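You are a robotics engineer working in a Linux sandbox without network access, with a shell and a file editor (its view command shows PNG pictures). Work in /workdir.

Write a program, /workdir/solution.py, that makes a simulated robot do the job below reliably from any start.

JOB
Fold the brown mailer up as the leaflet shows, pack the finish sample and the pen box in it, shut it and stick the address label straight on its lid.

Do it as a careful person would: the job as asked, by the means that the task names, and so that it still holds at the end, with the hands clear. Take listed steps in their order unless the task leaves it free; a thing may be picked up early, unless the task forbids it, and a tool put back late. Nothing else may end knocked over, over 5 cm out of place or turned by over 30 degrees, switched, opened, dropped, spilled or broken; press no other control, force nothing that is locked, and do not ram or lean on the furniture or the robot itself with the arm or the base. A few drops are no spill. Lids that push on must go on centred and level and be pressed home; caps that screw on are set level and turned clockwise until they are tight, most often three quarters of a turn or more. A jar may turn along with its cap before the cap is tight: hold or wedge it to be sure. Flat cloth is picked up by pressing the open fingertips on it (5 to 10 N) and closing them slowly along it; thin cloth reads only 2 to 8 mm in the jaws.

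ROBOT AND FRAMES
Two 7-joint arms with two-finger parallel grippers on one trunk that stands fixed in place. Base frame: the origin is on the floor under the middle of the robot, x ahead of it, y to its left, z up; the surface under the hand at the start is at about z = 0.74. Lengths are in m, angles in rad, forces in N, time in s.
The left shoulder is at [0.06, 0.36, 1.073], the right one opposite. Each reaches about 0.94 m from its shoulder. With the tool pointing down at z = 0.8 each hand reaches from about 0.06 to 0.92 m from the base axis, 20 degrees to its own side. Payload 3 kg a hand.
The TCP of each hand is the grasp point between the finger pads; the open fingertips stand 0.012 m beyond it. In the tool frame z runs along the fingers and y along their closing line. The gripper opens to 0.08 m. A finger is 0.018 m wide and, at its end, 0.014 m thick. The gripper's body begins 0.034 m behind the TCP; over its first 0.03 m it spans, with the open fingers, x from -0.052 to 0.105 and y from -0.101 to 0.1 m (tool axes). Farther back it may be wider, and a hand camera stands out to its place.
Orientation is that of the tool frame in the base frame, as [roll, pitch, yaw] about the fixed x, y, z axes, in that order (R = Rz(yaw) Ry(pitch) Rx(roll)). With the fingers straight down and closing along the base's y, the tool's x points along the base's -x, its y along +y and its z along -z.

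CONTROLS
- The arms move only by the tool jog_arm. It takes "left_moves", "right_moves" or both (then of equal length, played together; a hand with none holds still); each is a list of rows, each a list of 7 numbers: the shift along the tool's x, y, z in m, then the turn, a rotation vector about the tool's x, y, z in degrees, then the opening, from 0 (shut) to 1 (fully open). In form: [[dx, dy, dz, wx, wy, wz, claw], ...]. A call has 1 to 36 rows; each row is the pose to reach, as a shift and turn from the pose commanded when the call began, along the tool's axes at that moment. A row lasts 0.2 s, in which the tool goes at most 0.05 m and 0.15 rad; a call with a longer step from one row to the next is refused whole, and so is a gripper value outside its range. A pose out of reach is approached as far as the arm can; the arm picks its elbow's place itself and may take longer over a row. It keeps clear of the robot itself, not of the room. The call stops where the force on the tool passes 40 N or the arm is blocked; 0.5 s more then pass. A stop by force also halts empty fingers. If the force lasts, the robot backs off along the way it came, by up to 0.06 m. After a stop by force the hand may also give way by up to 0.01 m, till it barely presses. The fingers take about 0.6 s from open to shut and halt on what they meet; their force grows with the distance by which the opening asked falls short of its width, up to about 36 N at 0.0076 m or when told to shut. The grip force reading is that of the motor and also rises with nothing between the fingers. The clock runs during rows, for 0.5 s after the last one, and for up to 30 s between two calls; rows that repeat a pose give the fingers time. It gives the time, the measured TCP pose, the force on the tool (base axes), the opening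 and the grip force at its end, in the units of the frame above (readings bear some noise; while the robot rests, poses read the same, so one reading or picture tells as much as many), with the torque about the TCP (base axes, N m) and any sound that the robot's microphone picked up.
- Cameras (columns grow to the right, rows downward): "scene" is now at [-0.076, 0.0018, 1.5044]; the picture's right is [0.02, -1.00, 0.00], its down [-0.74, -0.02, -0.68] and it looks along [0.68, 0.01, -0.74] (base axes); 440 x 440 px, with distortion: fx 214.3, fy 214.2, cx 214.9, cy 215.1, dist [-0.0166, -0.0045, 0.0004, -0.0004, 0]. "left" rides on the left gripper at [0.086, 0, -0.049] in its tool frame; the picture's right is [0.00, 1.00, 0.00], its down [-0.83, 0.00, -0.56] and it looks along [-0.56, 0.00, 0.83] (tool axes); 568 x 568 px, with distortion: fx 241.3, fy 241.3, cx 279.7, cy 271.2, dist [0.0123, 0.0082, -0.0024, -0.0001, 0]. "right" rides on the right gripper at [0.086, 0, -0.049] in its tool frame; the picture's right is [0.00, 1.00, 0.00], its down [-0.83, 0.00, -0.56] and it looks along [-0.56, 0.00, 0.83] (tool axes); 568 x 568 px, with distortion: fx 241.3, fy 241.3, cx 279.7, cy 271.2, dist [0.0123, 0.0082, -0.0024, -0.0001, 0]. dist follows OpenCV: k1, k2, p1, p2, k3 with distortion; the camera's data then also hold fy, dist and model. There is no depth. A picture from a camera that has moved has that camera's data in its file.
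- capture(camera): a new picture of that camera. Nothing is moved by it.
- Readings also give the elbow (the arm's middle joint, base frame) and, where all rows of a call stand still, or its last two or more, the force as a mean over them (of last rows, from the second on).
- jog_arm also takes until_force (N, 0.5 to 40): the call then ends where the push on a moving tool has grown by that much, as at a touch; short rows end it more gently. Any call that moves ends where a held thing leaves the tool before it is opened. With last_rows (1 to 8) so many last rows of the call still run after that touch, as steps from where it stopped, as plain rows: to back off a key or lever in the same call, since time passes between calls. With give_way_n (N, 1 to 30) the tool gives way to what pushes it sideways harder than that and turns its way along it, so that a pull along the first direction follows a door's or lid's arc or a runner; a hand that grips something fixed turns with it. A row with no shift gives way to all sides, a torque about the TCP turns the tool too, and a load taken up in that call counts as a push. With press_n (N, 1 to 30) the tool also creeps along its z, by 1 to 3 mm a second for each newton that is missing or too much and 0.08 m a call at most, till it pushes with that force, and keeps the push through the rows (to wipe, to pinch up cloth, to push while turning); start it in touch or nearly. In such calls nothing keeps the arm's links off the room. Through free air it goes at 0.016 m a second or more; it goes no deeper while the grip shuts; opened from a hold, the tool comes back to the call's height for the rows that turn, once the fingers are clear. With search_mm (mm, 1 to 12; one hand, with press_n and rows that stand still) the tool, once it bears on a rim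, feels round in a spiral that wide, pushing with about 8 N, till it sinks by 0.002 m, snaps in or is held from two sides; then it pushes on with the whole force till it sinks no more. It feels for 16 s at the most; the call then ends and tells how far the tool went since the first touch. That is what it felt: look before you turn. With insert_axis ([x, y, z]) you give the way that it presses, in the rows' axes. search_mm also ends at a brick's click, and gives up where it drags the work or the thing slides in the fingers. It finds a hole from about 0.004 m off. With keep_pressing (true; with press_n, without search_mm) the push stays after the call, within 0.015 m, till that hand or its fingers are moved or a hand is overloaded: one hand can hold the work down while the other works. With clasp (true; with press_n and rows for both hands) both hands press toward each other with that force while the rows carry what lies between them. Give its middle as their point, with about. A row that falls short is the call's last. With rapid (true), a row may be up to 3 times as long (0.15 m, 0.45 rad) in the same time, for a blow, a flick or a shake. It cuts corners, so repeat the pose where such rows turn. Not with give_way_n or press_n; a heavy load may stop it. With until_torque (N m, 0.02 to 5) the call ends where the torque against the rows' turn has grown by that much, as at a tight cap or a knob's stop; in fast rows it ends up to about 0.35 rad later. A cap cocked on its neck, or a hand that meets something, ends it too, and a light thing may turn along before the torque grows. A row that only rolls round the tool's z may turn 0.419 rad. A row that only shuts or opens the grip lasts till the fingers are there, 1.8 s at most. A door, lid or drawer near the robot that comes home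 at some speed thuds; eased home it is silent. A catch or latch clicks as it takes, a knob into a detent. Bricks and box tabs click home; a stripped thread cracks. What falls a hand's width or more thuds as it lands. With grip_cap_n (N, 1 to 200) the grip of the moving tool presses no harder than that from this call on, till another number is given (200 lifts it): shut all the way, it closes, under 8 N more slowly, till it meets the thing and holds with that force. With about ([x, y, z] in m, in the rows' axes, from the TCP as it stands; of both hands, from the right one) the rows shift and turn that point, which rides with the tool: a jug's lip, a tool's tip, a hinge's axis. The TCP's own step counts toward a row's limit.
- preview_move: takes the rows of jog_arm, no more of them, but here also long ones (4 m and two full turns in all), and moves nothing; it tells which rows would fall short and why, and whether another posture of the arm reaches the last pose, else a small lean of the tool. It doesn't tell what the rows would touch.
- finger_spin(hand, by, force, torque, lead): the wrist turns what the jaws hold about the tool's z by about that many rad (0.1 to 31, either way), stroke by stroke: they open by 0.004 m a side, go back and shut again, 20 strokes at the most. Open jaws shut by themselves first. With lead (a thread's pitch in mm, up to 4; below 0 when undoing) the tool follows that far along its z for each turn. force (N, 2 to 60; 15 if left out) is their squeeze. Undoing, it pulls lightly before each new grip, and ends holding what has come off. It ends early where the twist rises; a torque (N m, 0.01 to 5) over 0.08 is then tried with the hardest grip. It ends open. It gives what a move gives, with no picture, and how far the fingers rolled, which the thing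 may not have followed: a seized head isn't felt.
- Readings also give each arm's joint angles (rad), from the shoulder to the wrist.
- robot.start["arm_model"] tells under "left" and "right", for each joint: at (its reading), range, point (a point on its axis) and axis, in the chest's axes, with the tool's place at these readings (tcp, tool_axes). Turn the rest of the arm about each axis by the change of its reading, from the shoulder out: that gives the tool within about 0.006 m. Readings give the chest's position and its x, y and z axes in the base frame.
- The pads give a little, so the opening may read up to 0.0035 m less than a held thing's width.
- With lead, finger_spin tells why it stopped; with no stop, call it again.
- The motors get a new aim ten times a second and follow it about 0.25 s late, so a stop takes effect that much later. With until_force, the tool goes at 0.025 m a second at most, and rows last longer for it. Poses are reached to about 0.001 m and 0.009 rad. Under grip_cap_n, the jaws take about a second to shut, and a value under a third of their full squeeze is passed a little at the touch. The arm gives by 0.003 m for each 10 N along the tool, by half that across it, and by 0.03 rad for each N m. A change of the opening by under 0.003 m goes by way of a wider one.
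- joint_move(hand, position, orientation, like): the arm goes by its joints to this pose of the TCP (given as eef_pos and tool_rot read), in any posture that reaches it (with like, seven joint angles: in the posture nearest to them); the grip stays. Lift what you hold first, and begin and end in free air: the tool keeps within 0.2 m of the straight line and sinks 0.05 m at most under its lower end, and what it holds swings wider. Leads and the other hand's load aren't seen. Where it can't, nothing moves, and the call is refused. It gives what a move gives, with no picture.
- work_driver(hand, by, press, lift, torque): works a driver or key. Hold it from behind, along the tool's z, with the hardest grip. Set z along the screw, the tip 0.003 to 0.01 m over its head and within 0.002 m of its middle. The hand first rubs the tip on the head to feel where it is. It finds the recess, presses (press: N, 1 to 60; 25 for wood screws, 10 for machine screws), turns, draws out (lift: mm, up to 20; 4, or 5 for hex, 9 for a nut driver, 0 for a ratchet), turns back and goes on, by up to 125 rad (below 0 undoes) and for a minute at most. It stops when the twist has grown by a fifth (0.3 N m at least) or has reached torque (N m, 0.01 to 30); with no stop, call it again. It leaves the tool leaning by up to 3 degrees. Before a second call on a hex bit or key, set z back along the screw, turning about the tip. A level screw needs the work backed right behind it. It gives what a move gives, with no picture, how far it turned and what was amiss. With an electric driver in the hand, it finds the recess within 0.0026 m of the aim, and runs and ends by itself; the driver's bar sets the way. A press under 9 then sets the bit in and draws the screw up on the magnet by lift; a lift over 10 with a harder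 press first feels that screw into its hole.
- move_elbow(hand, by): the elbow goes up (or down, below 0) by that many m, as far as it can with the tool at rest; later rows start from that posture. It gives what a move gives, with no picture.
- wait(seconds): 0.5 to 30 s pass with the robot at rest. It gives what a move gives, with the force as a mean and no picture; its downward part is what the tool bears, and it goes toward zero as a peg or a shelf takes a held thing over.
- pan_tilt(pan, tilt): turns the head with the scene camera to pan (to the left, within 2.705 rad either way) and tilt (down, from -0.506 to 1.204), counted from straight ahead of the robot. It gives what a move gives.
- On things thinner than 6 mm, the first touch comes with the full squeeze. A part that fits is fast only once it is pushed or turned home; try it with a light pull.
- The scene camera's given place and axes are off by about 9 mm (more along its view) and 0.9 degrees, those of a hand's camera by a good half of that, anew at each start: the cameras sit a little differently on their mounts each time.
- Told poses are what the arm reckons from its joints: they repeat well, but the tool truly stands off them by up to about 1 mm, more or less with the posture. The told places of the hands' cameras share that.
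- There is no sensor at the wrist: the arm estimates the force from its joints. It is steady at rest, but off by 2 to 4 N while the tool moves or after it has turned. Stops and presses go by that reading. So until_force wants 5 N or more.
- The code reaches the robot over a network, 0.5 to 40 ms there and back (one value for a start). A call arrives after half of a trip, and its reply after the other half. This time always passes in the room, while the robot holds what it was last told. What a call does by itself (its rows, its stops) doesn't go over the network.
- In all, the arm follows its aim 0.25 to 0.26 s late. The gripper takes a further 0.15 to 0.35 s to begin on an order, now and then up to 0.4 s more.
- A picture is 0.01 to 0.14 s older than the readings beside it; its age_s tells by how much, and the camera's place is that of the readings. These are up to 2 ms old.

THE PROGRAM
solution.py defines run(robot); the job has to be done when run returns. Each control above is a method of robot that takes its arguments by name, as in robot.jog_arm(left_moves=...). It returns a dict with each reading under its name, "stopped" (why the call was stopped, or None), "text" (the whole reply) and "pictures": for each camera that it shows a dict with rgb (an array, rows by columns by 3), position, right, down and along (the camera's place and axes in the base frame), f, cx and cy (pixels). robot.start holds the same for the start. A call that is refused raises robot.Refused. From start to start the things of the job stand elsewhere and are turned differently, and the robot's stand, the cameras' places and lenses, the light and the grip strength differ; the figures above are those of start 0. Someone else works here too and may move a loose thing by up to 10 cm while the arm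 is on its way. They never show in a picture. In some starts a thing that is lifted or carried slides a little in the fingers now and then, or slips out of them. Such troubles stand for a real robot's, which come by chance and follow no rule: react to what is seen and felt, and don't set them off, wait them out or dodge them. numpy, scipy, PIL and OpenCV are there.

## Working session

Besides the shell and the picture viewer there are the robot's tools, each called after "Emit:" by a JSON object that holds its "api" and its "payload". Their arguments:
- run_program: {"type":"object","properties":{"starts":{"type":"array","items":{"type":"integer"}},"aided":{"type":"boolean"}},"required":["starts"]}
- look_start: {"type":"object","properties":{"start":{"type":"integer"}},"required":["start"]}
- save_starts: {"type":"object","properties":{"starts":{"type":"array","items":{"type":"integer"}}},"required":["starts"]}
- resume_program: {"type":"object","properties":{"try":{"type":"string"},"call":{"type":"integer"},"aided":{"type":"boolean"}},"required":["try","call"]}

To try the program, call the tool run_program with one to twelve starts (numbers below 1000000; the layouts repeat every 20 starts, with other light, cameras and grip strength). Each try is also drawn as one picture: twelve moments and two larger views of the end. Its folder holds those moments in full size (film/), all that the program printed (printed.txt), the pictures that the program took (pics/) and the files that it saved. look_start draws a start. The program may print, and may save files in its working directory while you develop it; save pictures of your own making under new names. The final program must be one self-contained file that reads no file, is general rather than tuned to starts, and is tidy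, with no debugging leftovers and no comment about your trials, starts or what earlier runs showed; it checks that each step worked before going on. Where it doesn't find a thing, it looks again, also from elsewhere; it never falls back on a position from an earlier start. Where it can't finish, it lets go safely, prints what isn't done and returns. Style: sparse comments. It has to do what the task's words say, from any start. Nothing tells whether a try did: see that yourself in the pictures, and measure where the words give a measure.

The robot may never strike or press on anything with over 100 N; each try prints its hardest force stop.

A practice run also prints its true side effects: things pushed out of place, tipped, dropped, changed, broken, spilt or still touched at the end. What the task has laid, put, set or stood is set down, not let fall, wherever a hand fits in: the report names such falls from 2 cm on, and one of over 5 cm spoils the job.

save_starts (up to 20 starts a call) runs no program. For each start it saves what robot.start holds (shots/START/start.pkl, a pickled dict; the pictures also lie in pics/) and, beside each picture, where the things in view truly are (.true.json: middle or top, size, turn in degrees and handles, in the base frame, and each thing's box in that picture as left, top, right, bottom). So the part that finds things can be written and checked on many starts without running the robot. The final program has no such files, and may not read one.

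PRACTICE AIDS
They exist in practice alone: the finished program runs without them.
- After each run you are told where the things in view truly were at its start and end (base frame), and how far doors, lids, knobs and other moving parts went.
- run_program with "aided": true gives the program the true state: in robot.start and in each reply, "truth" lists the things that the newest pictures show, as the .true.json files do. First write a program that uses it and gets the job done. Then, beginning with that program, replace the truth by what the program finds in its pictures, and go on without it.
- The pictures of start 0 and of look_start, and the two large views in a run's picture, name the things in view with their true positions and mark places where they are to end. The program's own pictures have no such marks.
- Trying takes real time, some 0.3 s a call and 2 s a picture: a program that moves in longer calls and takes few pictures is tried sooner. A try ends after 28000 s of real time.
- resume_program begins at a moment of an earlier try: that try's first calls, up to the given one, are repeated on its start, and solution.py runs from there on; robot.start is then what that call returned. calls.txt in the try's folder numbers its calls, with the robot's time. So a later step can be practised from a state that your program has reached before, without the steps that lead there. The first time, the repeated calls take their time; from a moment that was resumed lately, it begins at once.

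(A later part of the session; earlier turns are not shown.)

Emit:
{"api": "resume_program", "payload": {"try": "062_start16", "call": 169, "aided": true}}

```text
start 16: the program ran to its end; ended at 383 s after 55 calls; force stops 0; side effects: parcel left dust is still touched; picture: runs/063_start16/film.png
truly, at the start (base frame, m): brown mailer middle [0.455, 0.114, 0.741], turned -66.0 degrees; finish sample middle [0.369, 0.372, 0.748], turned 56.0 degrees; brown mailer inside top [0.458, 0.116, 0.743], turned -66.0 degrees; pen box middle [0.522, 0.359, 0.748], turned -124.0 degrees; address label middle [0.426, -0.245, 0.815], turned -100.0 degrees; leaflet middle [0.815, 0.008, 0.873], turned -94.0 degrees; brown mailer left lid wing middle [0.563, 0.265, 0.741], turned to 0.0 degrees (shut 90.0, open 0.0); brown mailer left back ear middle [0.485, 0.24, 0.741], turned to 0.0 degrees (shut 90.0, open 0.0); brown mailer right inner wall middle [0.528, -0.048, 0.741], turned to -0.0 degrees (shut 90.0, open 0.0); brown mailer left inner wall middle [0.382, 0.276, 0.741], turned to -0.0 degrees (shut 90.0, open 0.0); brown mailer right back ear middle [0.569, 0.053, 0.741], turned to 0.0 degrees (shut 90.0, open 0.0); brown mailer right wall top middle [0.514, -0.019, 0.741], turned to -0.0 degrees (shut 90.0, open 0.0); brown mailer right lid wing middle [0.64, 0.094, 0.741], turned to 0.0 degrees (shut 90.0, open 0.0); brown mailer left wall top middle [0.395, 0.247, 0.741], turned to -0.0 degrees (shut 90.0, open 0.0); brown mailer right outer wall middle [0.501, 0.011, 0.741], turned to -0.0 degrees (shut 90.0, open 0.0); brown mailer left outer wall middle [0.408, 0.217, 0.741], turned to -0.0 degrees (shut 90.0, open 0.0)
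truly, at the end (base frame, m): brown mailer middle [0.479, 0.083, 0.742], turned -86.0 degrees; finish sample middle [0.482, 0.084, 0.752], turned 3.0 degrees; brown mailer inside top [0.483, 0.084, 0.743], turned -86.0 degrees; pen box middle [0.501, 0.087, 0.768], turned 92.0 degrees; address label middle [0.426, -0.245, 0.815], turned -100.0 degrees; brown mailer left lid wing middle [0.502, 0.163, 0.849], turned to 72.7 degrees (shut 90.0, open 0.0); brown mailer right lid wing middle [0.514, 0.004, 0.849], turned to 64.0 degrees (shut 90.0, open 0.0); brown mailer left wall top middle [0.474, 0.163, 0.801], turned to 84.1 degrees (shut 90.0, open 0.0); brown mailer right wall top middle [0.484, 0.003, 0.801], turned to 90.0 degrees (shut 90.0, open 0.0); brown mailer lid middle [0.528, 0.086, 0.85], turned to 6.3 degrees (shut 90.0, open 0.0); brown mailer left back ear middle [0.504, 0.165, 0.77], turned to 89.4 degrees (shut 90.0, open 0.0); brown mailer left inner wall middle [0.474, 0.16, 0.773], turned to 95.2 degrees (shut 90.0, open 0.0); brown mailer left outer wall middle [0.474, 0.167, 0.771], turned to 89.5 degrees (shut 90.0, open 0.0); brown mailer right outer wall middle [0.484, 0.0, 0.771], turned to 89.5 degrees (shut 90.0, open 0.0); brown mailer right back ear middle [0.514, 0.005, 0.77], turned to 89.4 degrees (shut 90.0, open 0.0); brown mailer tuck flap middle [0.523, 0.086, 0.926], turned to -3.9 degrees (shut 90.0, open 0.0)
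truly, parts that move: brown mailer left lid wing turns from 90 (shut) to 0 (open) degrees: 0 at the start, 0 to 116.8 on the way, 72.7 at the end; brown mailer left back ear turns from 90 (shut) to 0 (open) degrees: 0 at the start, -1.1 to 172 on the way, 89.4 at the end; brown mailer right inner wall turns from 90 (shut) to 0 (open) degrees: -0 at the start, -0 to 108 on the way, 89.3 at the end; brown mailer left inner wall turns from 90 (shut) to 0 (open) degrees: -0 at the start, -0 to 121.6 on the way, 95.2 at the end; brown mailer right back ear turns from 90 (shut) to 0 (open) degrees: 0 at the start, -1.1 to 172 on the way, 89.4 at the end; brown mailer right wall top turns from 90 (shut) to 0 (open) degrees: -0 at the start, -0 to 97.9 on the way, 90 at the end; brown mailer right lid wing turns from 90 (shut) to 0 (open) degrees: 0 at the start, -0.3 to 115.9 on the way, 64 at the end; brown mailer left wall top turns from 90 (shut) to 0 (open) degrees: -0 at the start, -0 to 86 on the way, 84.1 at the end
== s7 t=295.3
located -2.0 4.0
carried t=299 M(1 0 2) 0/0 BW=88 FW=87 LBE=89 LFE=89 LIW=95 LOW=90 LWT=84 L=6 RFE=89 RIW=89 l(1 3 0|2.6) r(0 1 -1|36.3)
above t=331 M(0 0 1) 0/0 ROW=90 RWT=90 l(2 0 0|53.1) r(-1 0 -2|36.3)
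packed t=336 M(0 0 1) 0/0  l(2 0 -1|67.3) r(-1 0 0|36.3)
== s8 t=336.1
wings t=352 M(-1 -2 1) 0/0 L=2 RBE=89 l(3 3 1|2.6) r(-1 0 1|2.6)
spun t=356 M(-1 -2 2) 0/0 LLW=100 TF=-4 l(0 -1 -2|2.6) r(-1 -1 1|2.6)
back t=359 M(-1 -2 2) 0/0 LLW=41 l(0 1 -3|2.6) r(0 -2 2|2.6)
spun t=364 M(0 -1 2) 1/0 RLW=99 l(3 3 -2|2.6) r(-3 -1 -2|2.6)
back t=366 M(-1 -1 2) 0/0 RLW=40 l(-1 1 -1|2.6) r(-2 1 2|2.6)
creased t=369 M(-1 -1 1) 0/0 LLW=40 RLW=40 l(2 1 -1|29.7) r(-1 -1 2|29.7)
== s9 t=369.4
beside t=375 M(0 0 1) 0/0  l(0 -1 4|35.6) r(-1 -1 -6|35.6)
in t=377 M(1 13 4) 1/3 LLW=97 L=4 RLW=98 l(-35 -2 2|35.6)e(-18 3 1/2) r(33 -1 -2|35.6)e(18 5 -0/2)
pinch t=379 M(1 9 1) 1/0 LLW=117 RLW=116 l(-35 -2 4|0.0)e(-18 3 1/1) r(34 0 -3|0.0)e(18 6 -0/1)
free t=383 M(27 10 2) 4/0 LLW=73 L=6 RLW=64 l(-2 -2 2|0.0) r(-2 -1 -5|34.7)
== s10 t=382.7
located 27.0 9.0
FAILED lost
```

```bash
cd /workdir && ls && ls dev && wc -l dev/*.py && cat dev/base.py dev/aid.py
```

```text
__pycache__
dev
fake.py
geo.py
go.sh
kin.py
mk.sh
mont.py
old
pics
runs
shots
solution.py
start0
t1.py
t2.py
t3.py
t4.py
t5.py
t6.py
tr.py
vis.py
aid.py
base.py
close.py
drag.py
e1.py
e2.py
e3.py
e4.py
front.py
pack.py
sides.py
tmp.py
   59 dev/aid.py
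  171 dev/base.py
  104 dev/close.py
   32 dev/drag.py
   52 dev/e1.py
   11 dev/e2.py
   20 dev/e3.py
   13 dev/e4.py
  150 dev/front.py
   38 dev/pack.py
  127 dev/sides.py
  136 dev/tmp.py
  913 total
import cv2
import numpy as np
from scipy.optimize import least_squares
from scipy.spatial.transform import Rotation as Rot

HANDS = ('left', 'right')
HAND = {-1: 'left', 1: 'right'}
TABLE = 740.0


class Failed(Exception):
    pass


# Lengths are in mm and angles in degrees; heights count from the table top.

def rot(axis, deg):
    return Rot.from_euler(axis, deg, degrees=True)


def cs(deg):
    return np.array([np.cos(np.radians(deg)), np.sin(np.radians(deg))])


def wrap(deg, period=360):
    return (deg + period / 2) % period - period / 2


def steps(a, b, step):
    return np.linspace(a, b, max(1, int(np.ceil(abs(b - a) / step))) + 1)[1:]


def plumb(camera):
    """Tool pointing down, its camera toward the given bearing."""
    return rot('z', camera) * rot('x', 180)


class Pose:
    def __init__(self, p, R, g=0.0):
        self.p, self.R, self.g = np.array(p, float), R, g

    def shifted(self, d):
        return Pose(self.p + d, self.R, self.g)

    def up(self, h):
        return self.shifted([0, 0, h])

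    def back(self, d):
        return self.shifted(self.R.apply([0, 0, -d]))

    def gap(self, g):
        return Pose(self.p, self.R, g)

    def toward(self, other, t):
        turn = Rot.from_rotvec((other.R * self.R.inv()).as_rotvec() * t)
        return Pose(self.p + t * (other.p - self.p), turn * self.R, self.g + t * (other.g - self.g))


class Frame:
    """A place and heading on the table."""

    def __init__(self, x, y, yaw):
        self.o, self.yaw, self.R = np.array([x, y, 0.0]), yaw, rot('z', yaw)

    def point(self, p):
        return self.o + self.R.apply(np.array(p, float))

    def local(self, p):
        return self.R.inv().apply(np.array(p, float) - self.o)

    def pose(self, p, R, g=0.0, at=(0, 0, 12)):
        """The pose that puts the tool's point `at` on p."""
        R = self.R * R
        return Pose(self.point(p) - R.apply(np.array(at, float)), R, g)

    def moved(self, x, y, yaw=0.0):
        return Frame(*self.point([x, y, 0])[:2], self.yaw + yaw)

    def toward(self, other, t):
        return Frame(*(self.o + t * (other.o - self.o))[:2], self.yaw + t * wrap(other.yaw - self.yaw))


BASE = Frame(0, 0, 0)


class Arms:
    def __init__(self, robot):
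        self.robot, self.r = robot, robot.start
        self.cmd = {h: self.measured(h) for h in HANDS}

    def measured(self, h):
        return Pose(np.array(self.r[h + '_eef_pos']) * 1000 - [0, 0, TABLE],
                    Rot.from_euler('xyz', self.r[h + '_tool_rot']), self.r[h + '_finger_gap'] * 1000)

    def force(self, h):
        return np.array(self.r[h + '_ft_force'])

    def wait(self, seconds):
        self.r = self.robot.wait(seconds=seconds)

    def posture(self, h, swivel):
        """The arm's joint angles for its present pose with the upper arm's joint at `swivel` (rad; 0 is elbow up)."""
        model = {k: np.array(v, float) for k, v in self.robot.start['arm_model'][h].items()}

        def tool(q):
            p, R = model['tcp'], Rot.identity()
            for turn, point in zip(Rot.from_rotvec((model['axis'] * (q - model['at'])[:, None])[::-1]), model['point'][::-1]):
                p, R = point + turn.apply(p - point), turn * R
            return p, R

        def misfit(q):
            p, R = tool(q)
            return np.r_[100 * (p - place), 30 * (R * axes.inv()).as_rotvec(), q[2] - swivel]

        now = np.array(self.r[h + '_joint angles'])
        place, axes = tool(now)
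        return least_squares(misfit, now, max_nfev=25).x

    def swivel(self, h, angle):
        """Swings the elbow round in small steps, so that the hand stays where it is."""
        P, now = self.cmd[h], self.r[h + '_joint angles'][2]
        for step in steps(now, angle, 0.55) if abs(now - angle) > 0.2 else ():
            self.r = self.robot.joint_move(hand=h, position=((P.p + [0, 0, TABLE]) / 1000).tolist(),
                                           orientation=P.R.as_euler('xyz').tolist(), like=self.posture(h, step).tolist())
            if self.r['stopped']:
                self.cmd[h] = self.measured(h).gap(P.g)
                raise Failed('a move was cut short: ' + self.r['stopped'])

    def move(self, paths, v=240, w=42, jump=False, **options):
        """Runs the hands through their poses together; returns why they did not get there, or None."""
        paths = {h: [p] if isinstance(p, Pose) else list(p) for h, p in paths.items()}
        last, rows = {h: self.cmd[h] for h in paths}, []
        for i in range(max(map(len, paths.values()))):
            goal = {h: p[min(i, len(p) - 1)] for h, p in paths.items()}
            seconds = max(max(np.linalg.norm(goal[h].p - last[h].p) / v,
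                              np.degrees((goal[h].R * last[h].R.inv()).magnitude()) / w) for h in paths)
            if jump:
                last = {h: last[h].gap(goal[h].g) for h in paths}
            rows += [{h: last[h].toward(goal[h], t) for h in paths} for t in steps(0, 1, 0.2001 / max(seconds, 0.1))]
            last = goal
        for first in range(0, len(rows), 36):
            chunk, moves = rows[first:first + 36], {}
            for h in paths:
                start, inv = self.cmd[h].p, self.cmd[h].R.inv()
                moves[h + '_moves'] = [np.r_[inv.apply(row[h].p - start) / 1000, (inv * row[h].R).as_rotvec(degrees=True),
                                             np.clip(row[h].g / 80, 0, 1)].tolist() for row in chunk]
            self.r = self.robot.jog_arm(**moves, **options)
            self.cmd.update(chunk[-1])
            short = [h for h in paths if any(key.startswith(h + ' hand out of reach') for key in self.r)]
            if self.r['stopped'] or short:
                print('STOP', self.r['time'], str(self.r['stopped'])[:90], [v for k, v in self.r.items() if 'out of reach' in k], [self.r[h + '_joint angles'] for h in short])  #dbg
                for h in HANDS if self.r['stopped'] else short:
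                    self.cmd[h] = self.measured(h).gap(self.cmd[h].g)
                return self.r['stopped'] or 'out of reach'
        return None

    def go(self, paths, v=240, w=42, **options):
        why = self.move(paths, v, w, **options)
        if why:
            raise Failed('a move was cut short: ' + why)

    def grip(self, h, g, **options):
        self.go({h: self.cmd[h].gap(g)}, **options)
        return self.measured(h).g

    def look(self, camera):
        reply = self.robot.capture(camera=camera)
        self.r = {**self.r, **reply}  #dbg
        return reply['pictures'][camera]


VERB=0; JOINTS=0; FINE=[]
KNOWN={}
def things(A):
    KNOWN.update({t['name']:t for t in A.r.get('truth',[])}); return KNOWN
def tframe(A,name='brown mailer'):
    m=things(A)[name]; yaw=m['yaw']; T={t['name']:t for t in A.r['truth']}
    if name=='brown mailer' and all(abs(t.get('now',0))<1 for n,t in T.items() if 'front' not in n) and 'brown mailer tuck flap' in T:
        d=np.array(T['brown mailer tuck flap']['pivot'])-m['centre']; yaw=np.degrees(np.arctan2(d[1],d[0]))-90
    return Frame(m['centre'][0]*1000,m['centre'][1]*1000,yaw)
def short(n): return ''.join(w[0] for w in n.split()[2:]).upper()
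def show(A,tag,F=None,cam=None,only=None,**ang):
    if cam:
        for c in cam.split(): A.look(c)
    T={t['name']:t for t in A.r.get('truth',[])}
    s=f"{tag} t={A.r['time']:.0f}"
    if 'brown mailer' in T:
        m=T['brown mailer']; F_=F or BASE
        s+=" M(%.0f %.0f %.0f) %.0f/%s"%(*F_.local(np.array(m['centre'])*1000-[0,0,TABLE]),wrap(m['yaw']-F_.yaw),m['tilt'])
    now={short(n):round(t['now']) for n,t in sorted(T.items()) if 'now' in t}
    s+=' '+' '.join(f"{n}={a}" for n,a in now.items() if (abs(a-LAST.get(n,0))>1 or n in ang) and n not in FINE)
    s+=''.join(' %s?'%n for n in ang if n not in now)
    if FINE: s+=' ['+' '.join('%.1f'%t['now'] for k in FINE for n,t in T.items() if short(n)==k)+']'
    LAST.update({n:a for n,a in now.items() if abs(a-LAST.get(n,0))>1 or n in ang})
    for h in HANDS:
        f=(F or BASE).R.inv().apply(A.force(h))
        s+=' %s(%.0f %.0f %.0f|%.1f)'%(h[0],*f,A.r[h+'_finger_gap']*1000)
        if F is not None and VERB:
            m=A.measured(h); e=(*F.R.inv().apply(m.p-A.cmd[h].p),np.degrees((m.R*A.cmd[h].R.inv()).magnitude()))
            if np.abs(e).max()>1.5: s+='e(%.0f %.0f %.0f/%.0f)'%e
    for h in HANDS:
        q=A.r[h+'_joint angles']
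        if abs(q[5])<0.15: s+=' SING'+h[0]+str([round(x,1) for x in q]).replace(' ','')
    if JOINTS: s+=' q'+' '.join(str([round(q,1) for q in A.r[h+'_joint angles']]).replace(' ','') for h in HANDS)
    extra=[l for l in A.r['text'].split('\n') if 'sound' in l.lower() or 'click' in l.lower() or 'heard' in l.lower()]
    print(s.replace('-0 ','0 ').replace('-0)','0)').replace('-0|','0|'),*extra)
LAST={}
def run(robot):
    try: trial(robot)
    except Failed as e:
        print('FAILED',str(e)[:60])
        for c in('scene','left','right'): robot.capture(camera=c)
import json
LOG={}; RESUME={}
class Arms(Arms):
    def __init__(s,robot):
        super().__init__(robot); k='%.1f'%robot.start['time']
        if RESUME and robot.start['time']>0:
            k=min(RESUME,key=lambda t:abs(float(t)-robot.start['time'])); s.cmd={h:Pose(v[:3],Rot.from_rotvec(v[3:6]),v[6]) for h,v in RESUME[k].items()}; LOG[k]=RESUME[k]
    def note(s): LOG['%.2f'%s.r['time']]={h:np.r_[P.p,P.R.as_rotvec(),P.g].round(5).tolist() for h,P in s.cmd.items()}
    def move(s,*a,**k):
        w=super().move(*a,**k); s.note(); return w
    def wait(s,t): super().wait(t); s.note()
    def swivel(s,*a,**k): super().swivel(*a,**k); s.note()
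def run(robot):
    try: trial(robot)
    except Failed as e:
        print('FAILED',str(e)[:70])
        for c in('scene','left','right'): robot.capture(camera=c)
    finally: json.dump(LOG,open('cmd.json','w'))
```

```bash
cd /workdir && cat dev/close.py dev/e1.py && cat go.sh mk.sh
```

```text
HINGE = np.array([0, 53, 60.7])


def wing_grip(F, side, angle, g=0):
    u, v = 44 * cs(angle)
    return F.pose(HINGE + [side * (72 + u), -v - 2, 58], rot('z', -side * angle) * leaning(side, 10), g)


def wing_pose(F, side, u, v, g, lid=88):
    """The inner finger's pad, u outside the wing's crease and v inside the lid, which stands open by `lid`."""
    R = rot('x', 90 - lid)
    return on_pad(F, HINGE + R.apply([side * (72 + u), -v, 62]), R * from_side(side, 25), g, [0, -1, -1])


def both(pose, F, *rows):
    return {HAND[side]: [pose(F, side, *row) for row in rows] for side in HAND}


def crease_wings(A, F):
    grips = {HAND[side]: wing_grip(F, side, 0, 40) for side in HAND}
    hover(A, {HAND[side]: F.pose([side * 170, -20, 100], plumb(-90), 40) for side in HAND}, 0)
    hover(A, {HAND[side]: grips[HAND[side]].shifted(F.R.apply([side * 80, 0, 50])) for side in HAND}, 0)
    hover(A, grips, 180)
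    for h in HANDS:
        A.swivel(h, 0)
    A.go(grips, v=100)
    A.go(both(wing_grip, F, (0,)))
    show(A, 'wings', F, L=2)  #dbg
    for side in HAND:
        A.go({HAND[side]: [wing_grip(F, side, a) for a in steps(0, 100, 10)]})
        show(A, 'spun', F, **{'LR'[side > 0] + 'LW': 100})  #dbg
        A.go({HAND[side]: [wing_grip(F, side, a) for a in steps(100, 40, 10)]})
        show(A, 'back', F, **{'LR'[side > 0] + 'LW': 48})  #dbg
    A.go(both(wing_grip, F, (40, 30)))
    A.go({h: A.cmd[h].up(40) for h in HANDS}, v=100)
    A.go({HAND[side]: A.cmd[HAND[side]].shifted(F.R.apply([side * 70, 0, 0])) for side in HAND})
    show(A, 'creased', F, LLW=50, RLW=50)  #dbg


def fold_wings(A, F):
    hover(A, {HAND[side]: wing_pose(F, side, 80, 20, 36) for side in HAND}, 0)
    A.go(both(wing_pose, F, (50, 20, 36)))
    show(A, 'beside', F)  #dbg
    A.go(both(wing_pose, F, (0, 23, 36), (-15, 25, 36)), v=40)
    show(A, 'in', F, LLW=122, RLW=122)  #dbg
    A.go(both(wing_pose, F, (-15, 1, 0)), v=30)
    A.wait(0.5)
    show(A, 'pinch', F, LLW=172, RLW=172)  #dbg
    leave_wing(A, F, 1, 88)


def leave_wing(A, F, side, lid):
    h = HAND[side]
    A.go({h: [wing_pose(F, side, *k, lid) for k in ((-14, 24, 30), (2, 26, 34))]}, v=20)
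    A.go({h: wing_pose(F, side, 70, 26, 34, lid)})
    show(A, 'free', F, **{'LR'[side > 0] + 'LW': 95})  #dbg


def on_lid(lid, s):
    """A point (y, z) on the lid's outer face, s from its hinge."""
    return HINGE[1:] + s * cs(180 - lid) + 1.5 * cs(90 - lid)


def on_flap(lid, flap, r):
    return HINGE[1:] + 99.5 * cs(180 - lid) + r * cs(180 - lid + flap) + 1.5 * cs(90 - lid + flap)


def roof(F, lid, flap, r, s):
    """One fingertip on the tuck flap and the other on the lid."""
    front, rear = on_flap(lid, flap, r), on_lid(lid, s)
    y, z = rear - front
    return F.pose([12, *(front + rear) / 2], rot('x', np.degrees(np.arctan2(z, y))) * plumb(0), np.hypot(y, z))


def bend_flap(A, F):
    def pushing(flap):
        return on_pad(F, [12, *on_flap(60, flap, 44) + [14, 0]], plumb(0), 46, [0, -1, 0])
    A.go({'left': [wing_pose(F, -1, -15, 1, 0, lid) for lid in steps(88, 60, 7)]})
    show(A, 'tilted', F, L=32)  #dbg
    hover(A, {'right': pushing(-25).shifted(F.R.apply([130, 0, 0]))}, 235)
    hover(A, {'right': pushing(-25)}, 235)
    A.go({'right': [pushing(a) for a in steps(-40, 50, 15)]}, v=60)
    show(A, 'f50', F, TF=50)  #dbg
    A.go({'right': roof(F, 60, 112, 36, 60)}, v=40)
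    show(A, 'roof', F, 'left', TF=112)  #dbg
    leave_wing(A, F, -1, 60)


def tuck(A, F):
    for k in ((48, 112, 36, 58), (36, 112, 35, 54), (25, 110, 31, 52)):
        A.go({'right': roof(F, *k)}, v=30)
        show(A, k[0], F, L=92 - k[0], TF=k[1])  #dbg
    def pressing(lid, lean, g):
        return on_pad(F, [12, *on_lid(lid, 52)], rot('x', lean) * plumb(0), g, [0, 1, 0])
    A.go({'right': pressing(21, 15, 70)}, v=6, w=8)
    show(A, 'let', F, 'left', L=71, TF=104)  #dbg
    A.go({'right': pressing(8, 0, 70)}, v=20)
    show(A, 'l8', F, L=84, TF=96)  #dbg
    A.move({'right': pressing(0, 0, 70).up(-12)}, v=10, until_force=18)
    show(A, 'home z%.1f' % (A.measured('right').p[2] - 12), F, L=90, TF=90)  #dbg
    A.go({'right': A.cmd['right'].up(60)}, v=60)
    show(A, 'shut', F, 'left')  #dbg


EDGE=243
SWING=Frame(440,125,-62)
def park(A,I,T):
    R=plumb(0 if abs(wrap(I.yaw-150))<90 else 180); P=I.pose([0,0,5],R,80); Q=Pose([*T,P.p[2]+0.5],P.R,0)
    hover(A,{'left':P},70); A.go({'left':P},v=120); A.grip('left',0); hover(A,{'left':Q},60); A.go({'left':Q},v=60); A.grip('left',80); A.go({'left':A.cmd['left'].up(50)})
def locate(A,F):
    if 'truth' not in A.r: return F
    if not any(t['name']=='brown mailer' for t in A.r['truth']): A.look('scene')
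    T=tframe(A); d=F.local(T.o)
    if abs(d[:2]).max()>1.5: print('located %.1f %.1f'%(d[0],d[1]))
    if abs(wrap(T.yaw-F.yaw))>5 or abs(d[:2]).max()>15: raise Failed('lost')
    return F.moved(d[0],d[1])
def work(): return Frame(np.clip(EDGE+227,430,480),125,-90)
def s0(A): raise_front(A,locate(A,Frame(EDGE+72,80,-88)))
def s1(A): F=Frame(EDGE+8,80,-90); r=catch_flap(A,F); raise_back(A,F,SWING,r)
def s2(A):
    G=work(); A.go({'left':G.pose([-200,-40,200],plumb(-135)),'right':A.cmd['right'].up(100)}); A.go({'right':Pose(A.cmd['right'].p,plumb(-90),44),'left':G.pose([-200,-40,120],plumb(-135))}); A.swivel('right',-0.2); A.swivel('left',0)
    F=locate(A,SWING); take_front(A,F,1,18); carry(A,F,G,'right')
def s3(A): G=locate(A,work()); fold_ears(A,G,-1); leave_ear(A,G,-1,1); raise_wall(A,G,-1)
def s4(A): G=locate(A,work()); roll_wall(A,G,-1); leave_front(A,G,1); fold_ears(A,G,1)
def s5(A): G=locate(A,work()); seat_wall(A,G,-1)
def s6(A):
    G=locate(A,work()); take_front(A,G,-1); leave_ear(A,G,1,1); H=G.moved(-80,0); carry(A,G,H,'left'); H=locate(A,H)
    raise_wall(A,H,1); H=locate(A,H); roll_wall(A,H,1); seat_wall(A,H,1)
def item(A,n):
    if 'truth' not in A.r: return Frame(680,400,-124) if n=='pen box' else Frame(600,480,56)
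    A.look('scene'); things(A)
    return tframe(A,n) if n in KNOWN else Frame(680,401,-124) if n=='pen box' else Frame(600,481,56)
def s7(A):
    H=locate(A,work().moved(-85,0)); G=work().moved(15,0)
    A.go({'right':A.cmd['right'].up(60).shifted([0,-280,0])}); carry(A,H,G,'left'); leave_front(A,G,-1)
    S=item(A,'finish sample'); A.go({'left':A.cmd['left'].shifted([60,90,0])}); stack(A,S,item(A,'pen box')); pack(A,locate(A,G),S)
def s8(A): crease_wings(A,locate(A,work().moved(15,0)))
def s9(A): fold_wings(A,locate(A,work().moved(15,0)))
def s10(A): bend_flap(A,locate(A,work().moved(15,0)))
def s11(A): tuck(A,locate(A,work().moved(15,0)))
def stages(A,a,b):
    for i in range(a,b+1): print('== s%d t=%.1f'%(i,A.r['time'])); globals()['s%d'%i](A)
def trial(robot):
    global VERB; VERB=1; A=Arms(robot)
    if robot.start['time']==0:
        F=tframe(A); feeder=Frame(469,-252,-100); G=Frame(EDGE+72,80,-90)
        park(A,tframe(A,'pen box'),(680,400)); park(A,tframe(A,'finish sample'),(600,480))
        for i in range(5):
            if np.linalg.norm(F.o-G.o)<8 and abs(wrap(F.yaw-G.yaw))<3: break
            drag(A,F,G,EDGE,feeder); A.look('scene'); F=tframe(A); show(A,'now',G)
    stages(A,*STAGES)
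def dry(robot,F):
    global touch_down,fork,EDGE
    touch_down=lambda A,h,d:28 if h=='right' else 23; fork=lambda A,h:A.grip(h,0)
    EDGE=F.o[0]; robot.extra={"feeder":(F.o[1]/1000,-.250,-100),"leaflet":(EDGE/1000+.572,.008,-94)}
    stages(Arms(robot),0,STAGES[1])
#!/bin/bash
# go.sh RUN first last : builds solution.py for resuming RUN at stage `first`, prints the call number
cd /workdir; ./mk.sh -r $1 dev/drag.py dev/front.py dev/sides.py $(ls dev/pack.py dev/close.py dev/label.py 2>/dev/null) dev/e1.py $4; echo "STAGES=($2,$3)" >> solution.py
t=$(grep "^== s$2 " runs/$1_*/printed.txt | sed 's/.*t=//'); [ -n "$t" ] && grep " $t s" runs/$1_*/calls.txt || tail -4 runs/$1_*/calls.txt
#!/bin/bash
# mk.sh [-r RUN] files...
cd /workdir; R=""; if [ "$1" = "-r" ]; then R=$2; shift; shift; fi
cat dev/base.py dev/aid.py "$@" > solution.py
if [ -n "$R" ]; then echo "RESUME=$(cat $(find runs/${R}_* -name cmd.json | head -1))" >> solution.py; fi
python -m py_compile solution.py
```

```bash
cd /workdir && cat dev/drag.py dev/front.py dev/sides.py dev/pack.py
```

```text
MIDDLE = 45
PRESS_POINTS = np.array([[side * x, y, 0] for side in (-1, 1) for x, y in (
    (30, -90), (65, -90), (105, -80), (125, -32), (170, -28), (170, 0), (170, 28), (125, 32), (105, 78), (60, 110),
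    (85, 145), (100, 172), (50, 190), (15, 195), (40, 235), (60, -45), (60, 0), (60, 55), (110, 0), (20, 150))], float)


def drag(A, F, G, edge, feeder):
    """Slides the flat blank toward G under the fingertips of both hands."""
    here, there = F.moved(0, MIDDLE), G.moved(0, MIDDLE)
    turn = wrap(there.yaw - here.yaw)
    if abs(turn) > 30:
        there = Frame(max(there.o[0] + 30, 390), there.o[1], there.yaw)
    far = np.linalg.norm(there.o - here.o)
    limit = 25 if far > 60 else 65
    there = Frame(*there.o[:2], here.yaw + np.clip(turn, -limit, limit))
    way = [Frame(*here.toward(there, t).o[:2], here.toward(there, t * t).yaw).moved(0, -MIDDLE) for t in np.linspace(0, 1, 9)]
    tracks = np.array([H.point(PRESS_POINTS) for H in way])
    usable = (tracks[..., 0].min(0) > edge + 25) & (np.linalg.norm(tracks - feeder.o, axis=2).min(0) > 215)
    apart = tracks[:, :, None] - tracks[:, None, :]
    score = np.minimum(apart[..., 1].min(0), 250) - 0.2 * np.abs(apart[..., 0].mean(0)) - 1e3 * ~(usable[:, None] & usable)
    picks = np.unravel_index(score.argmax(), score.shape)
    ahead = Frame(0, 0, -90)
    paths = {HAND[side]: [ahead.pose(ahead.local(p) - [0, 0, 1.5], leaning(side, 12), 0, (8.8, 0, 12)) for p in tracks[:, i]]
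             for side, i in zip((-1, 1), picks)}
    land(A, {h: path[0] for h, path in paths.items()}, 50)
    show(A, 'pressed', F)  #dbg
    A.move(paths, v=22)
    show(A, 'dragged', way[-1])  #dbg
    A.go({h: A.cmd[h].up(40) for h in HANDS})
    return way[-1]


def leaning(side, deg):
    """Fingers closing along the mailer's y, camera outward, wrist leaning out to that side."""
    return rot('y', side * deg) * plumb(90 - 90 * side)


def on_pad(F, p, R, g, toward, over=0.0):
    """Puts p on the pad of the finger that lies toward the given direction, `over` mm from its tip."""
    return F.pose(p, R, g, (0, np.sign(R.apply([0, 1, 0]) @ toward) * g / 2, 12 - over))


def unwind(P, Q, t):
    """A pose between two, the camera passing on the robot's side so that the wrist stays in range."""
    def split(R):
        z = R.apply([0, 0, 1])
        axis = np.cross([0, 0, -1], z)
        tilt = axis / max(np.linalg.norm(axis), 1e-9) * np.arccos(np.clip(-z[2], -1, 1))
        x = (Rot.from_rotvec(-tilt) * R).apply([1, 0, 0])
        return np.r_[tilt, np.degrees(np.arctan2(x[1], x[0])) % 360]
    mean = (1 - t) * split(P.R) + t * split(Q.R)
    return Pose(P.p + t * (Q.p - P.p), Rot.from_rotvec(mean[:3]) * plumb(mean[3]), Q.g)


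def hover(A, goals, height):
    """Rises to the given height, crosses over and stays there."""
    def high(P):
        return P.up(max(0.0, height - P.p[2]))
    ends = {h: (high(A.cmd[h]), high(P)) for h, P in goals.items()}
    A.go({h: [P] + [unwind(P, Q, t) for t in (0.33, 0.67, 1)] for h, (P, Q) in ends.items()})


def land(A, goals, height=90):
    hover(A, goals, height)
    A.go({h: P.up(max(0.0, 24 - P.p[2])) for h, P in goals.items()}, v=200)
    A.go(goals, v=14)


def touch_down(A, h, depth):
    """Lowers what the hand holds till it meets the table; returns the height of the fingertips."""
    if not A.move({h: A.cmd[h].up(-depth)}, v=8, until_force=6):
        raise Failed('the card in the %s hand does not reach the table' % h)
    return A.measured(h).p[2] - 12


def fork(A, h):
    """Shuts the fingers on a panel whose edge lies on one of them, which turns the panel up."""
    for _ in range(3):
        A.grip(h, 20)
        if 1 < A.grip(h, 0) < 3.5:
            return
    raise Failed('the %s hand has no grip on the card' % h)


def between(a, b, step):
    a, b = np.array(a, float), np.array(b, float)
    return [a + t * (b - a) for t in steps(0, 1, step / max(np.abs(b - a).max(), 1e-6))]


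def under_front(F, y, z, lean):
    return on_pad(F, [30, y, z], rot('x', lean) * plumb(0), 54, [0, -1, 0], 14)


def front_grip(F, side, x, lean, roll=0.0, g=0.0, r=40.0):
    """The hand on the front wall, r from its crease, about which it rolls the wall outward."""
    p = np.array([side * x, -51.5, 1.5]) + rot('x', roll).apply([0, 0, r])
    return F.pose(p, rot('x', roll) * leaning(side, lean), g)


def raise_front(A, F):
    """Lifts the front wall where it overhangs the table, creases it and keeps hold of it."""
    pin = F.pose([-25, 195, -2], leaning(-1, 18), 56, (8.8, 0, 12))
    goals = {'left': pin.up(1), 'right': under_front(F, -124, 26, 20)}
    hover(A, goals, 90)
    A.swivel('right', 1.3)
    land(A, goals)
    A.go({'right': [under_front(F, -124, 0, 20), under_front(F, -108, 0, 20), under_front(F, -105, 28, 25),
                    under_front(F, -99, 50, 35)]}, v=40)
    show(A, 'under', F)  #dbg
    A.go({'right': A.cmd['right'].shifted(F.R.apply([0, -8, -9])).gap(20)}, v=6)
    A.go({'left': [pin.up(20), pin.shifted(F.R.apply([-50, 30, 30]))]})
    fork(A, 'right')
    show(A, 'fgrip', F)  #dbg
    A.go({'right': [front_grip(F, 1, 30, 0, roll, r=42) for roll in steps(35, 0, 8)]})
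    r = touch_down(A, 'right', 22)
    show(A, 'r%.0f' % r, F)  #dbg
    A.go({'right': [front_grip(F, 1, 30, 0, roll, r=r) for roll in steps(0, -32, 8)]})
    A.wait(8)
    show(A, 'f122', F, FW=122)  #dbg
    A.go({'right': [front_grip(F, 1, 30, 0, roll, r=r) for roll in steps(-32, 14, 8)]})
    A.grip('right', 24)
    A.go({'right': front_grip(F, 1, 30, 20, 14, 24), 'left': under_flap(F, 240, 120)})
    show(A, 'loose', F, FW=68)  #dbg
    A.grip('right', 0)


def under_flap(F, y, z):
    return on_pad(F, [0, y, z], rot('x', -35) * plumb(180), 38, [0, 1, 0], 14)


def flap_grip(F, r, wall, flap):
    """The hand on the tuck flap, r from its crease; back wall and lid lie in line. Angles are to the table."""
    return F.pose([0, *([51.5, 1.5] + 158.7 * cs(wall) + r * cs(flap))], rot('x', flap - 90) * plumb(180))


def catch_flap(A, F):
    """Seesaws the blank on the table's edge at F, so that a finger gets under the tuck flap, and grips that."""
    A.go({'right': front_grip(F, 1, 30, 20).up(1), 'left': under_flap(F, 282, 100)}, v=120)
    A.go({'right': front_grip(F, 1, 30, 20, 12).up(-10)}, v=20)
    show(A, 'tipped', F, 'left')  #dbg
    A.go({'left': under_flap(F, 282, 33)}, v=100)
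    A.go({'left': under_flap(F, 252, 33)}, v=40)
    show(A, 'in', F)  #dbg
    A.go({'right': front_grip(F, 1, 30, 20)})
    A.grip('right', 60)
    fork(A, 'left')
    show(A, 'shut', F)  #dbg
    A.go({'left': [flap_grip(F, 36, 0, a) for a in steps(55, 90, 8)]}, v=60)
    r = touch_down(A, 'left', 26)
    show(A, 'r%.0f' % r, F, TF=90)  #dbg
    A.go({'left': [flap_grip(F, r, 0, a) for a in steps(90, 62, 8)]})
    A.grip('right', 0)
    show(A, 'flap', F, TF=62)  #dbg
    return r - 1.5


def raise_back(A, F, G, r):
    """Swings back wall and lid up while carrying the blank to G, then folds them far over."""
    last = (0, 62, 0, 0)
    for stage in ((45, 50, -8, 0.4), (86, 68, 3, 0.9), (42, 56, 2, 1)):
        way = [(F.toward(G, t), wall, flap, roll) for wall, flap, roll, t in between(last, stage, 6)]
        A.go({'left': [flap_grip(H, r, wall, flap) for H, wall, flap, _ in way],
              'right': [front_grip(H, 1, 30, 20, roll).up(1) for H, _, _, roll in way]}, v=140)
        last = stage
        show(A, stage, way[-1][0], BW=stage[0], TF=stage[1] - stage[0], FW=90 - stage[2])  #dbg
    A.go({'right': front_grip(G, 1, 30, 20, 18)})
    A.grip('right', 30)
    show(A, 'relaxed', G)  #dbg
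    land(A, {'right': G.pose([184, 0, -5], leaning(1, 12), 58, (8.8, 0, 12))}, 85)
    show(A, 'held', G)  #dbg
    A.go({'left': [flap_grip(G, r + 3, *k) for k in between((42, 52), (100, 82), 6)]}, v=140)
    show(A, 'b100', G, BW=100, TF=-18)  #dbg
    A.go({'left': [flap_grip(G, r + 3, *k) for k in between((100, 82), (151, 125), 6)]}, v=140)
    show(A, 'b153', G, BW=147, TF=-24)  #dbg
    A.wait(10)
    A.go({'left': [flap_grip(G, r + 3, *k) for k in between((151, 125), (82, 84), 7)]}, v=160)
    show(A, 'b84', G, BW=84, TF=0)  #dbg
    A.grip('left', 50)
    A.go({'left': A.cmd['left'].up(55)})
    show(A, 'bfree', G, 'scene', BW=77)  #dbg


def from_side(side, pitch):
    """Fingers pointing in from that side and closing along the mailer's y, camera up."""
    return rot('y', side * (90 - pitch)) * plumb(90 + 90 * side)


def ear_pose(F, side, end, u, v, g=72, roll=0):
    """The inner finger's pad, u outside the ear's crease and v inside the front (end -1) or back wall."""
    R = rot('x', -end * roll) * from_side(side, 37)
    return on_pad(F, [side * (80 + u), end * (51.5 - v), 23], R, g, [0, -end, 0])


def fold_ear(A, F, side, end):
    """Pushes an ear round its corner and pinches it against its wall, so that it stays turned in."""
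    h, e = HAND[side], ('R' if side > 0 else 'L') + ('FE' if end < 0 else 'BE')
    def at(*k):
        return ear_pose(F, side, end, *k)
    A.go({h: [at(70, -38), at(43, -38)]})
    show(A, 'behind', F)  #dbg
    A.go({h: [at(43, -16), at(39, -2)]}, v=50)
    show(A, 'half', F, **{e: 35})  #dbg
    A.go({h: [at(28, 9), at(12, 14), at(-13, 16)]}, v=45)
    show(A, 'in', F, **{e: 125})  #dbg
    A.go({h: at(-13, 1, 0, 3)}, v=30)
    A.wait(0.5)
    show(A, 'pinch', F, **{e: 175})  #dbg


def leave_ear(A, F, side, end):
    A.grip(HAND[side], 40)
    A.go({HAND[side]: [ear_pose(F, side, end, u, 14) for u in (14, 70)] + [ear_pose(F, side, -1, 70, 14)]}, v=90)
    show(A, 'free', F, **{('R' if side > 0 else 'L') + ('FE' if end < 0 else 'BE'): 96})  #dbg


def fold_ears(A, F, side):
    """Ends with the hand holding the back wall."""
    hover(A, {HAND[side]: ear_pose(F, side, -1, 75, 0)}, 110)
    A.swivel(HAND[side], 0)
    fold_ear(A, F, side, -1)
    leave_ear(A, F, side, -1)
    fold_ear(A, F, side, 1)


def wall_pose(F, side, x, z, lean=0, g=0):
    """Fingers astride a side wall; x and z give the tip of the inner finger's pad."""
    return on_pad(F, [side * x, -22, z], rot('y', side * lean) * plumb(-90), g, [-side, 0, 0])


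def holding(F, side, roll=2):
    return front_grip(F, side, 52, 24, roll, r=45)


def raise_wall(A, F, side):
    """Lifts the mailer with the other hand, so that a finger gets under the side wall, and bends that up."""
    h, other, n = HAND[side], HAND[-side], 'R' if side > 0 else 'L'
    held = A.cmd[other]
    def under(x, z, lean=50, g=78):
        return on_pad(F, [side * x, -22, z], rot('y', side * lean) * plumb(-90), g, [side, 0, 0])
    hover(A, {h: under(222, 25)}, 110)
    A.go({h: under(222, 25)})
    show(A, 'beside', F)  #dbg
    lifted = Pose(held.p, Rot.from_rotvec(F.R.apply([0, -5 * side, 0]), degrees=True) * held.R).up(32)
    A.go({other: lifted}, v=50)
    A.go({h: under(184, 25)}, v=80)
    show(A, 'under', F)  #dbg
    A.go({other: [lifted.toward(held, 0.5), held], h: [under(*[83, 0] + 102 * cs(a)) for a in (25, 40)]}, v=60)
    show(A, 'down', F, **{n + 'OW': 40})  #dbg
    A.go({h: [under(*[83, 0] + 104 * cs(a)) for a in steps(40, 92, 10)]}, v=80)
    show(A, 'up', F, **{n + 'OW': 90})  #dbg
    A.go({h: [under(*[83, 61] + 46 * cs(a), 40, 50) for a in steps(90, 190, 15)]}, v=60)
    show(A, 'over', F, BW=80)  #dbg
    A.go({h: [under(55, 100, 45, 50), under(110, 125, 50, 50), wall_pose(F, side, 170, 125, 50)]})
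    A.go({h: wall_pose(F, side, 170, 84, 50)})
    show(A, 'off', F, **{n + 'OW': 45})  #dbg


def roll_wall(A, F, side):
    """Rolls a side wall over the ears, while the other hand holds the mailer."""
    h = HAND[side]
    way = ((112, 86, 50, 50), (82, 88, 45, 52), (56, 76, 40, 52), (49, 60, 22, 46), (52, 42, 8, 37), (60, 26, 0, 28))
    A.go({h: [wall_pose(F, side, *k) for k in way]}, v=45)
    show(A, 'rolled', F, BW=80, FW=90)  #dbg
    A.go({h: wall_pose(F, side, 79.8, 36)}, v=7, grip_cap_n=14, jump=True)
    A.wait(1)
    show(A, 'shut', F, BW=80, FW=90)  #dbg
    A.move({h: wall_pose(F, side, 79.8, 18)}, v=8, until_force=6)
    A.go({h: A.cmd[h].up(-1.5)})
    show(A, 'pinch', F, BW=80, FW=90)  #dbg


def seat_wall(A, F, side):
    h = HAND[side]
    A.move({h: wall_pose(F, side, 79.8, 2)}, v=10, until_force=32)
    show(A, 'z%.1f' % (A.measured(h).p[2] - 12), F, BW=80, FW=90)  #dbg
    if A.measured(h).p[2] - 12 > 16.8:
        raise Failed('the side wall did not click home')
    A.go({h: A.measured(h).gap(0)})
    A.grip(h, 36, grip_cap_n=200)
    A.go({h: A.cmd[h].up(60)}, v=120)
    n = 'R' if side > 0 else 'L'  #dbg
    show(A, 'seated', F, **{n + 'OW': 90, n + 'WT': 90, n + 'IW': 90})  #dbg


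def leave_front(A, F, side):
    h = HAND[side]
    A.grip(h, 36)
    A.go({h: [A.cmd[h].back(45), A.cmd[h].back(60).shifted(F.R.apply([side * 70, -20, 0]))]})


def take_front(A, F, side, roll=3):
    h = HAND[side]
    P = holding(F, side, roll).gap(44)
    hover(A, {h: P.back(80)}, 115)
    A.swivel(h, -0.2 * side)
    A.go({h: P.back(45)})
    A.go({h: P}, v=100)
    A.grip(h, 0)
    A.go({h: holding(F, side)})
    show(A, 'taken', F, FW=88)  #dbg


def carry(A, F, G, h):
    P = A.cmd[h]
    Q = Pose(G.point(F.local(P.p)), G.R * F.R.inv() * P.R)
    A.go({h: [P.up(2), Q.up(2), Q]}, v=120)
    show(A, 'carried', G)  #dbg


def facing(I):
    """The same place, its x pointing where the left hand's camera can stand."""
    return I.moved(0, 0, 180) if abs(wrap(I.yaw - 200)) > 90 else I


def pick(A, P):
    hover(A, {'left': P}, 90)
    A.go({'left': P.up(24)})
    A.go({'left': P}, v=50)
    return A.grip('left', 0)


def set_down(A, P, width):
    A.go({'left': P.up(10)}, v=100)
    A.go({'left': P}, v=20)
    A.grip('left', width + 14)
    A.go({'left': A.cmd['left'].up(70)}, v=150)


def stack(A, sample, pen):
    width = pick(A, facing(pen).pose([0, 0, 6], plumb(0), 60))
    P = facing(facing(sample).moved(-20, 0, 90)).pose([0, 0, 24], plumb(0))
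    hover(A, {'left': P}, 70)
    set_down(A, P, width)


def pack(A, F, sample):
    width = pick(A, facing(sample).pose([15, 0, 7], plumb(0), 80))
    P = F.pose([0, -11, 19], plumb(-90))
    aside = F.R.apply([-190, -15, 0])
    A.go({'left': A.cmd['left'].up(85)}, v=100)
    A.go({'left': [unwind(A.cmd['left'], P.up(62).shifted(aside), t) for t in (0.5, 1)] + [P.up(62).shifted(F.R.apply([0, -15, 0]))]}, v=150)
    show(A, 'above', F, 'left')  #dbg
    A.go({'left': [P.up(h).shifted(F.R.apply([0, -4, 0])) for h in (60, 25)]}, v=60)
    set_down(A, P, width)
    show(A, 'packed', F, 'left')  #dbg
```

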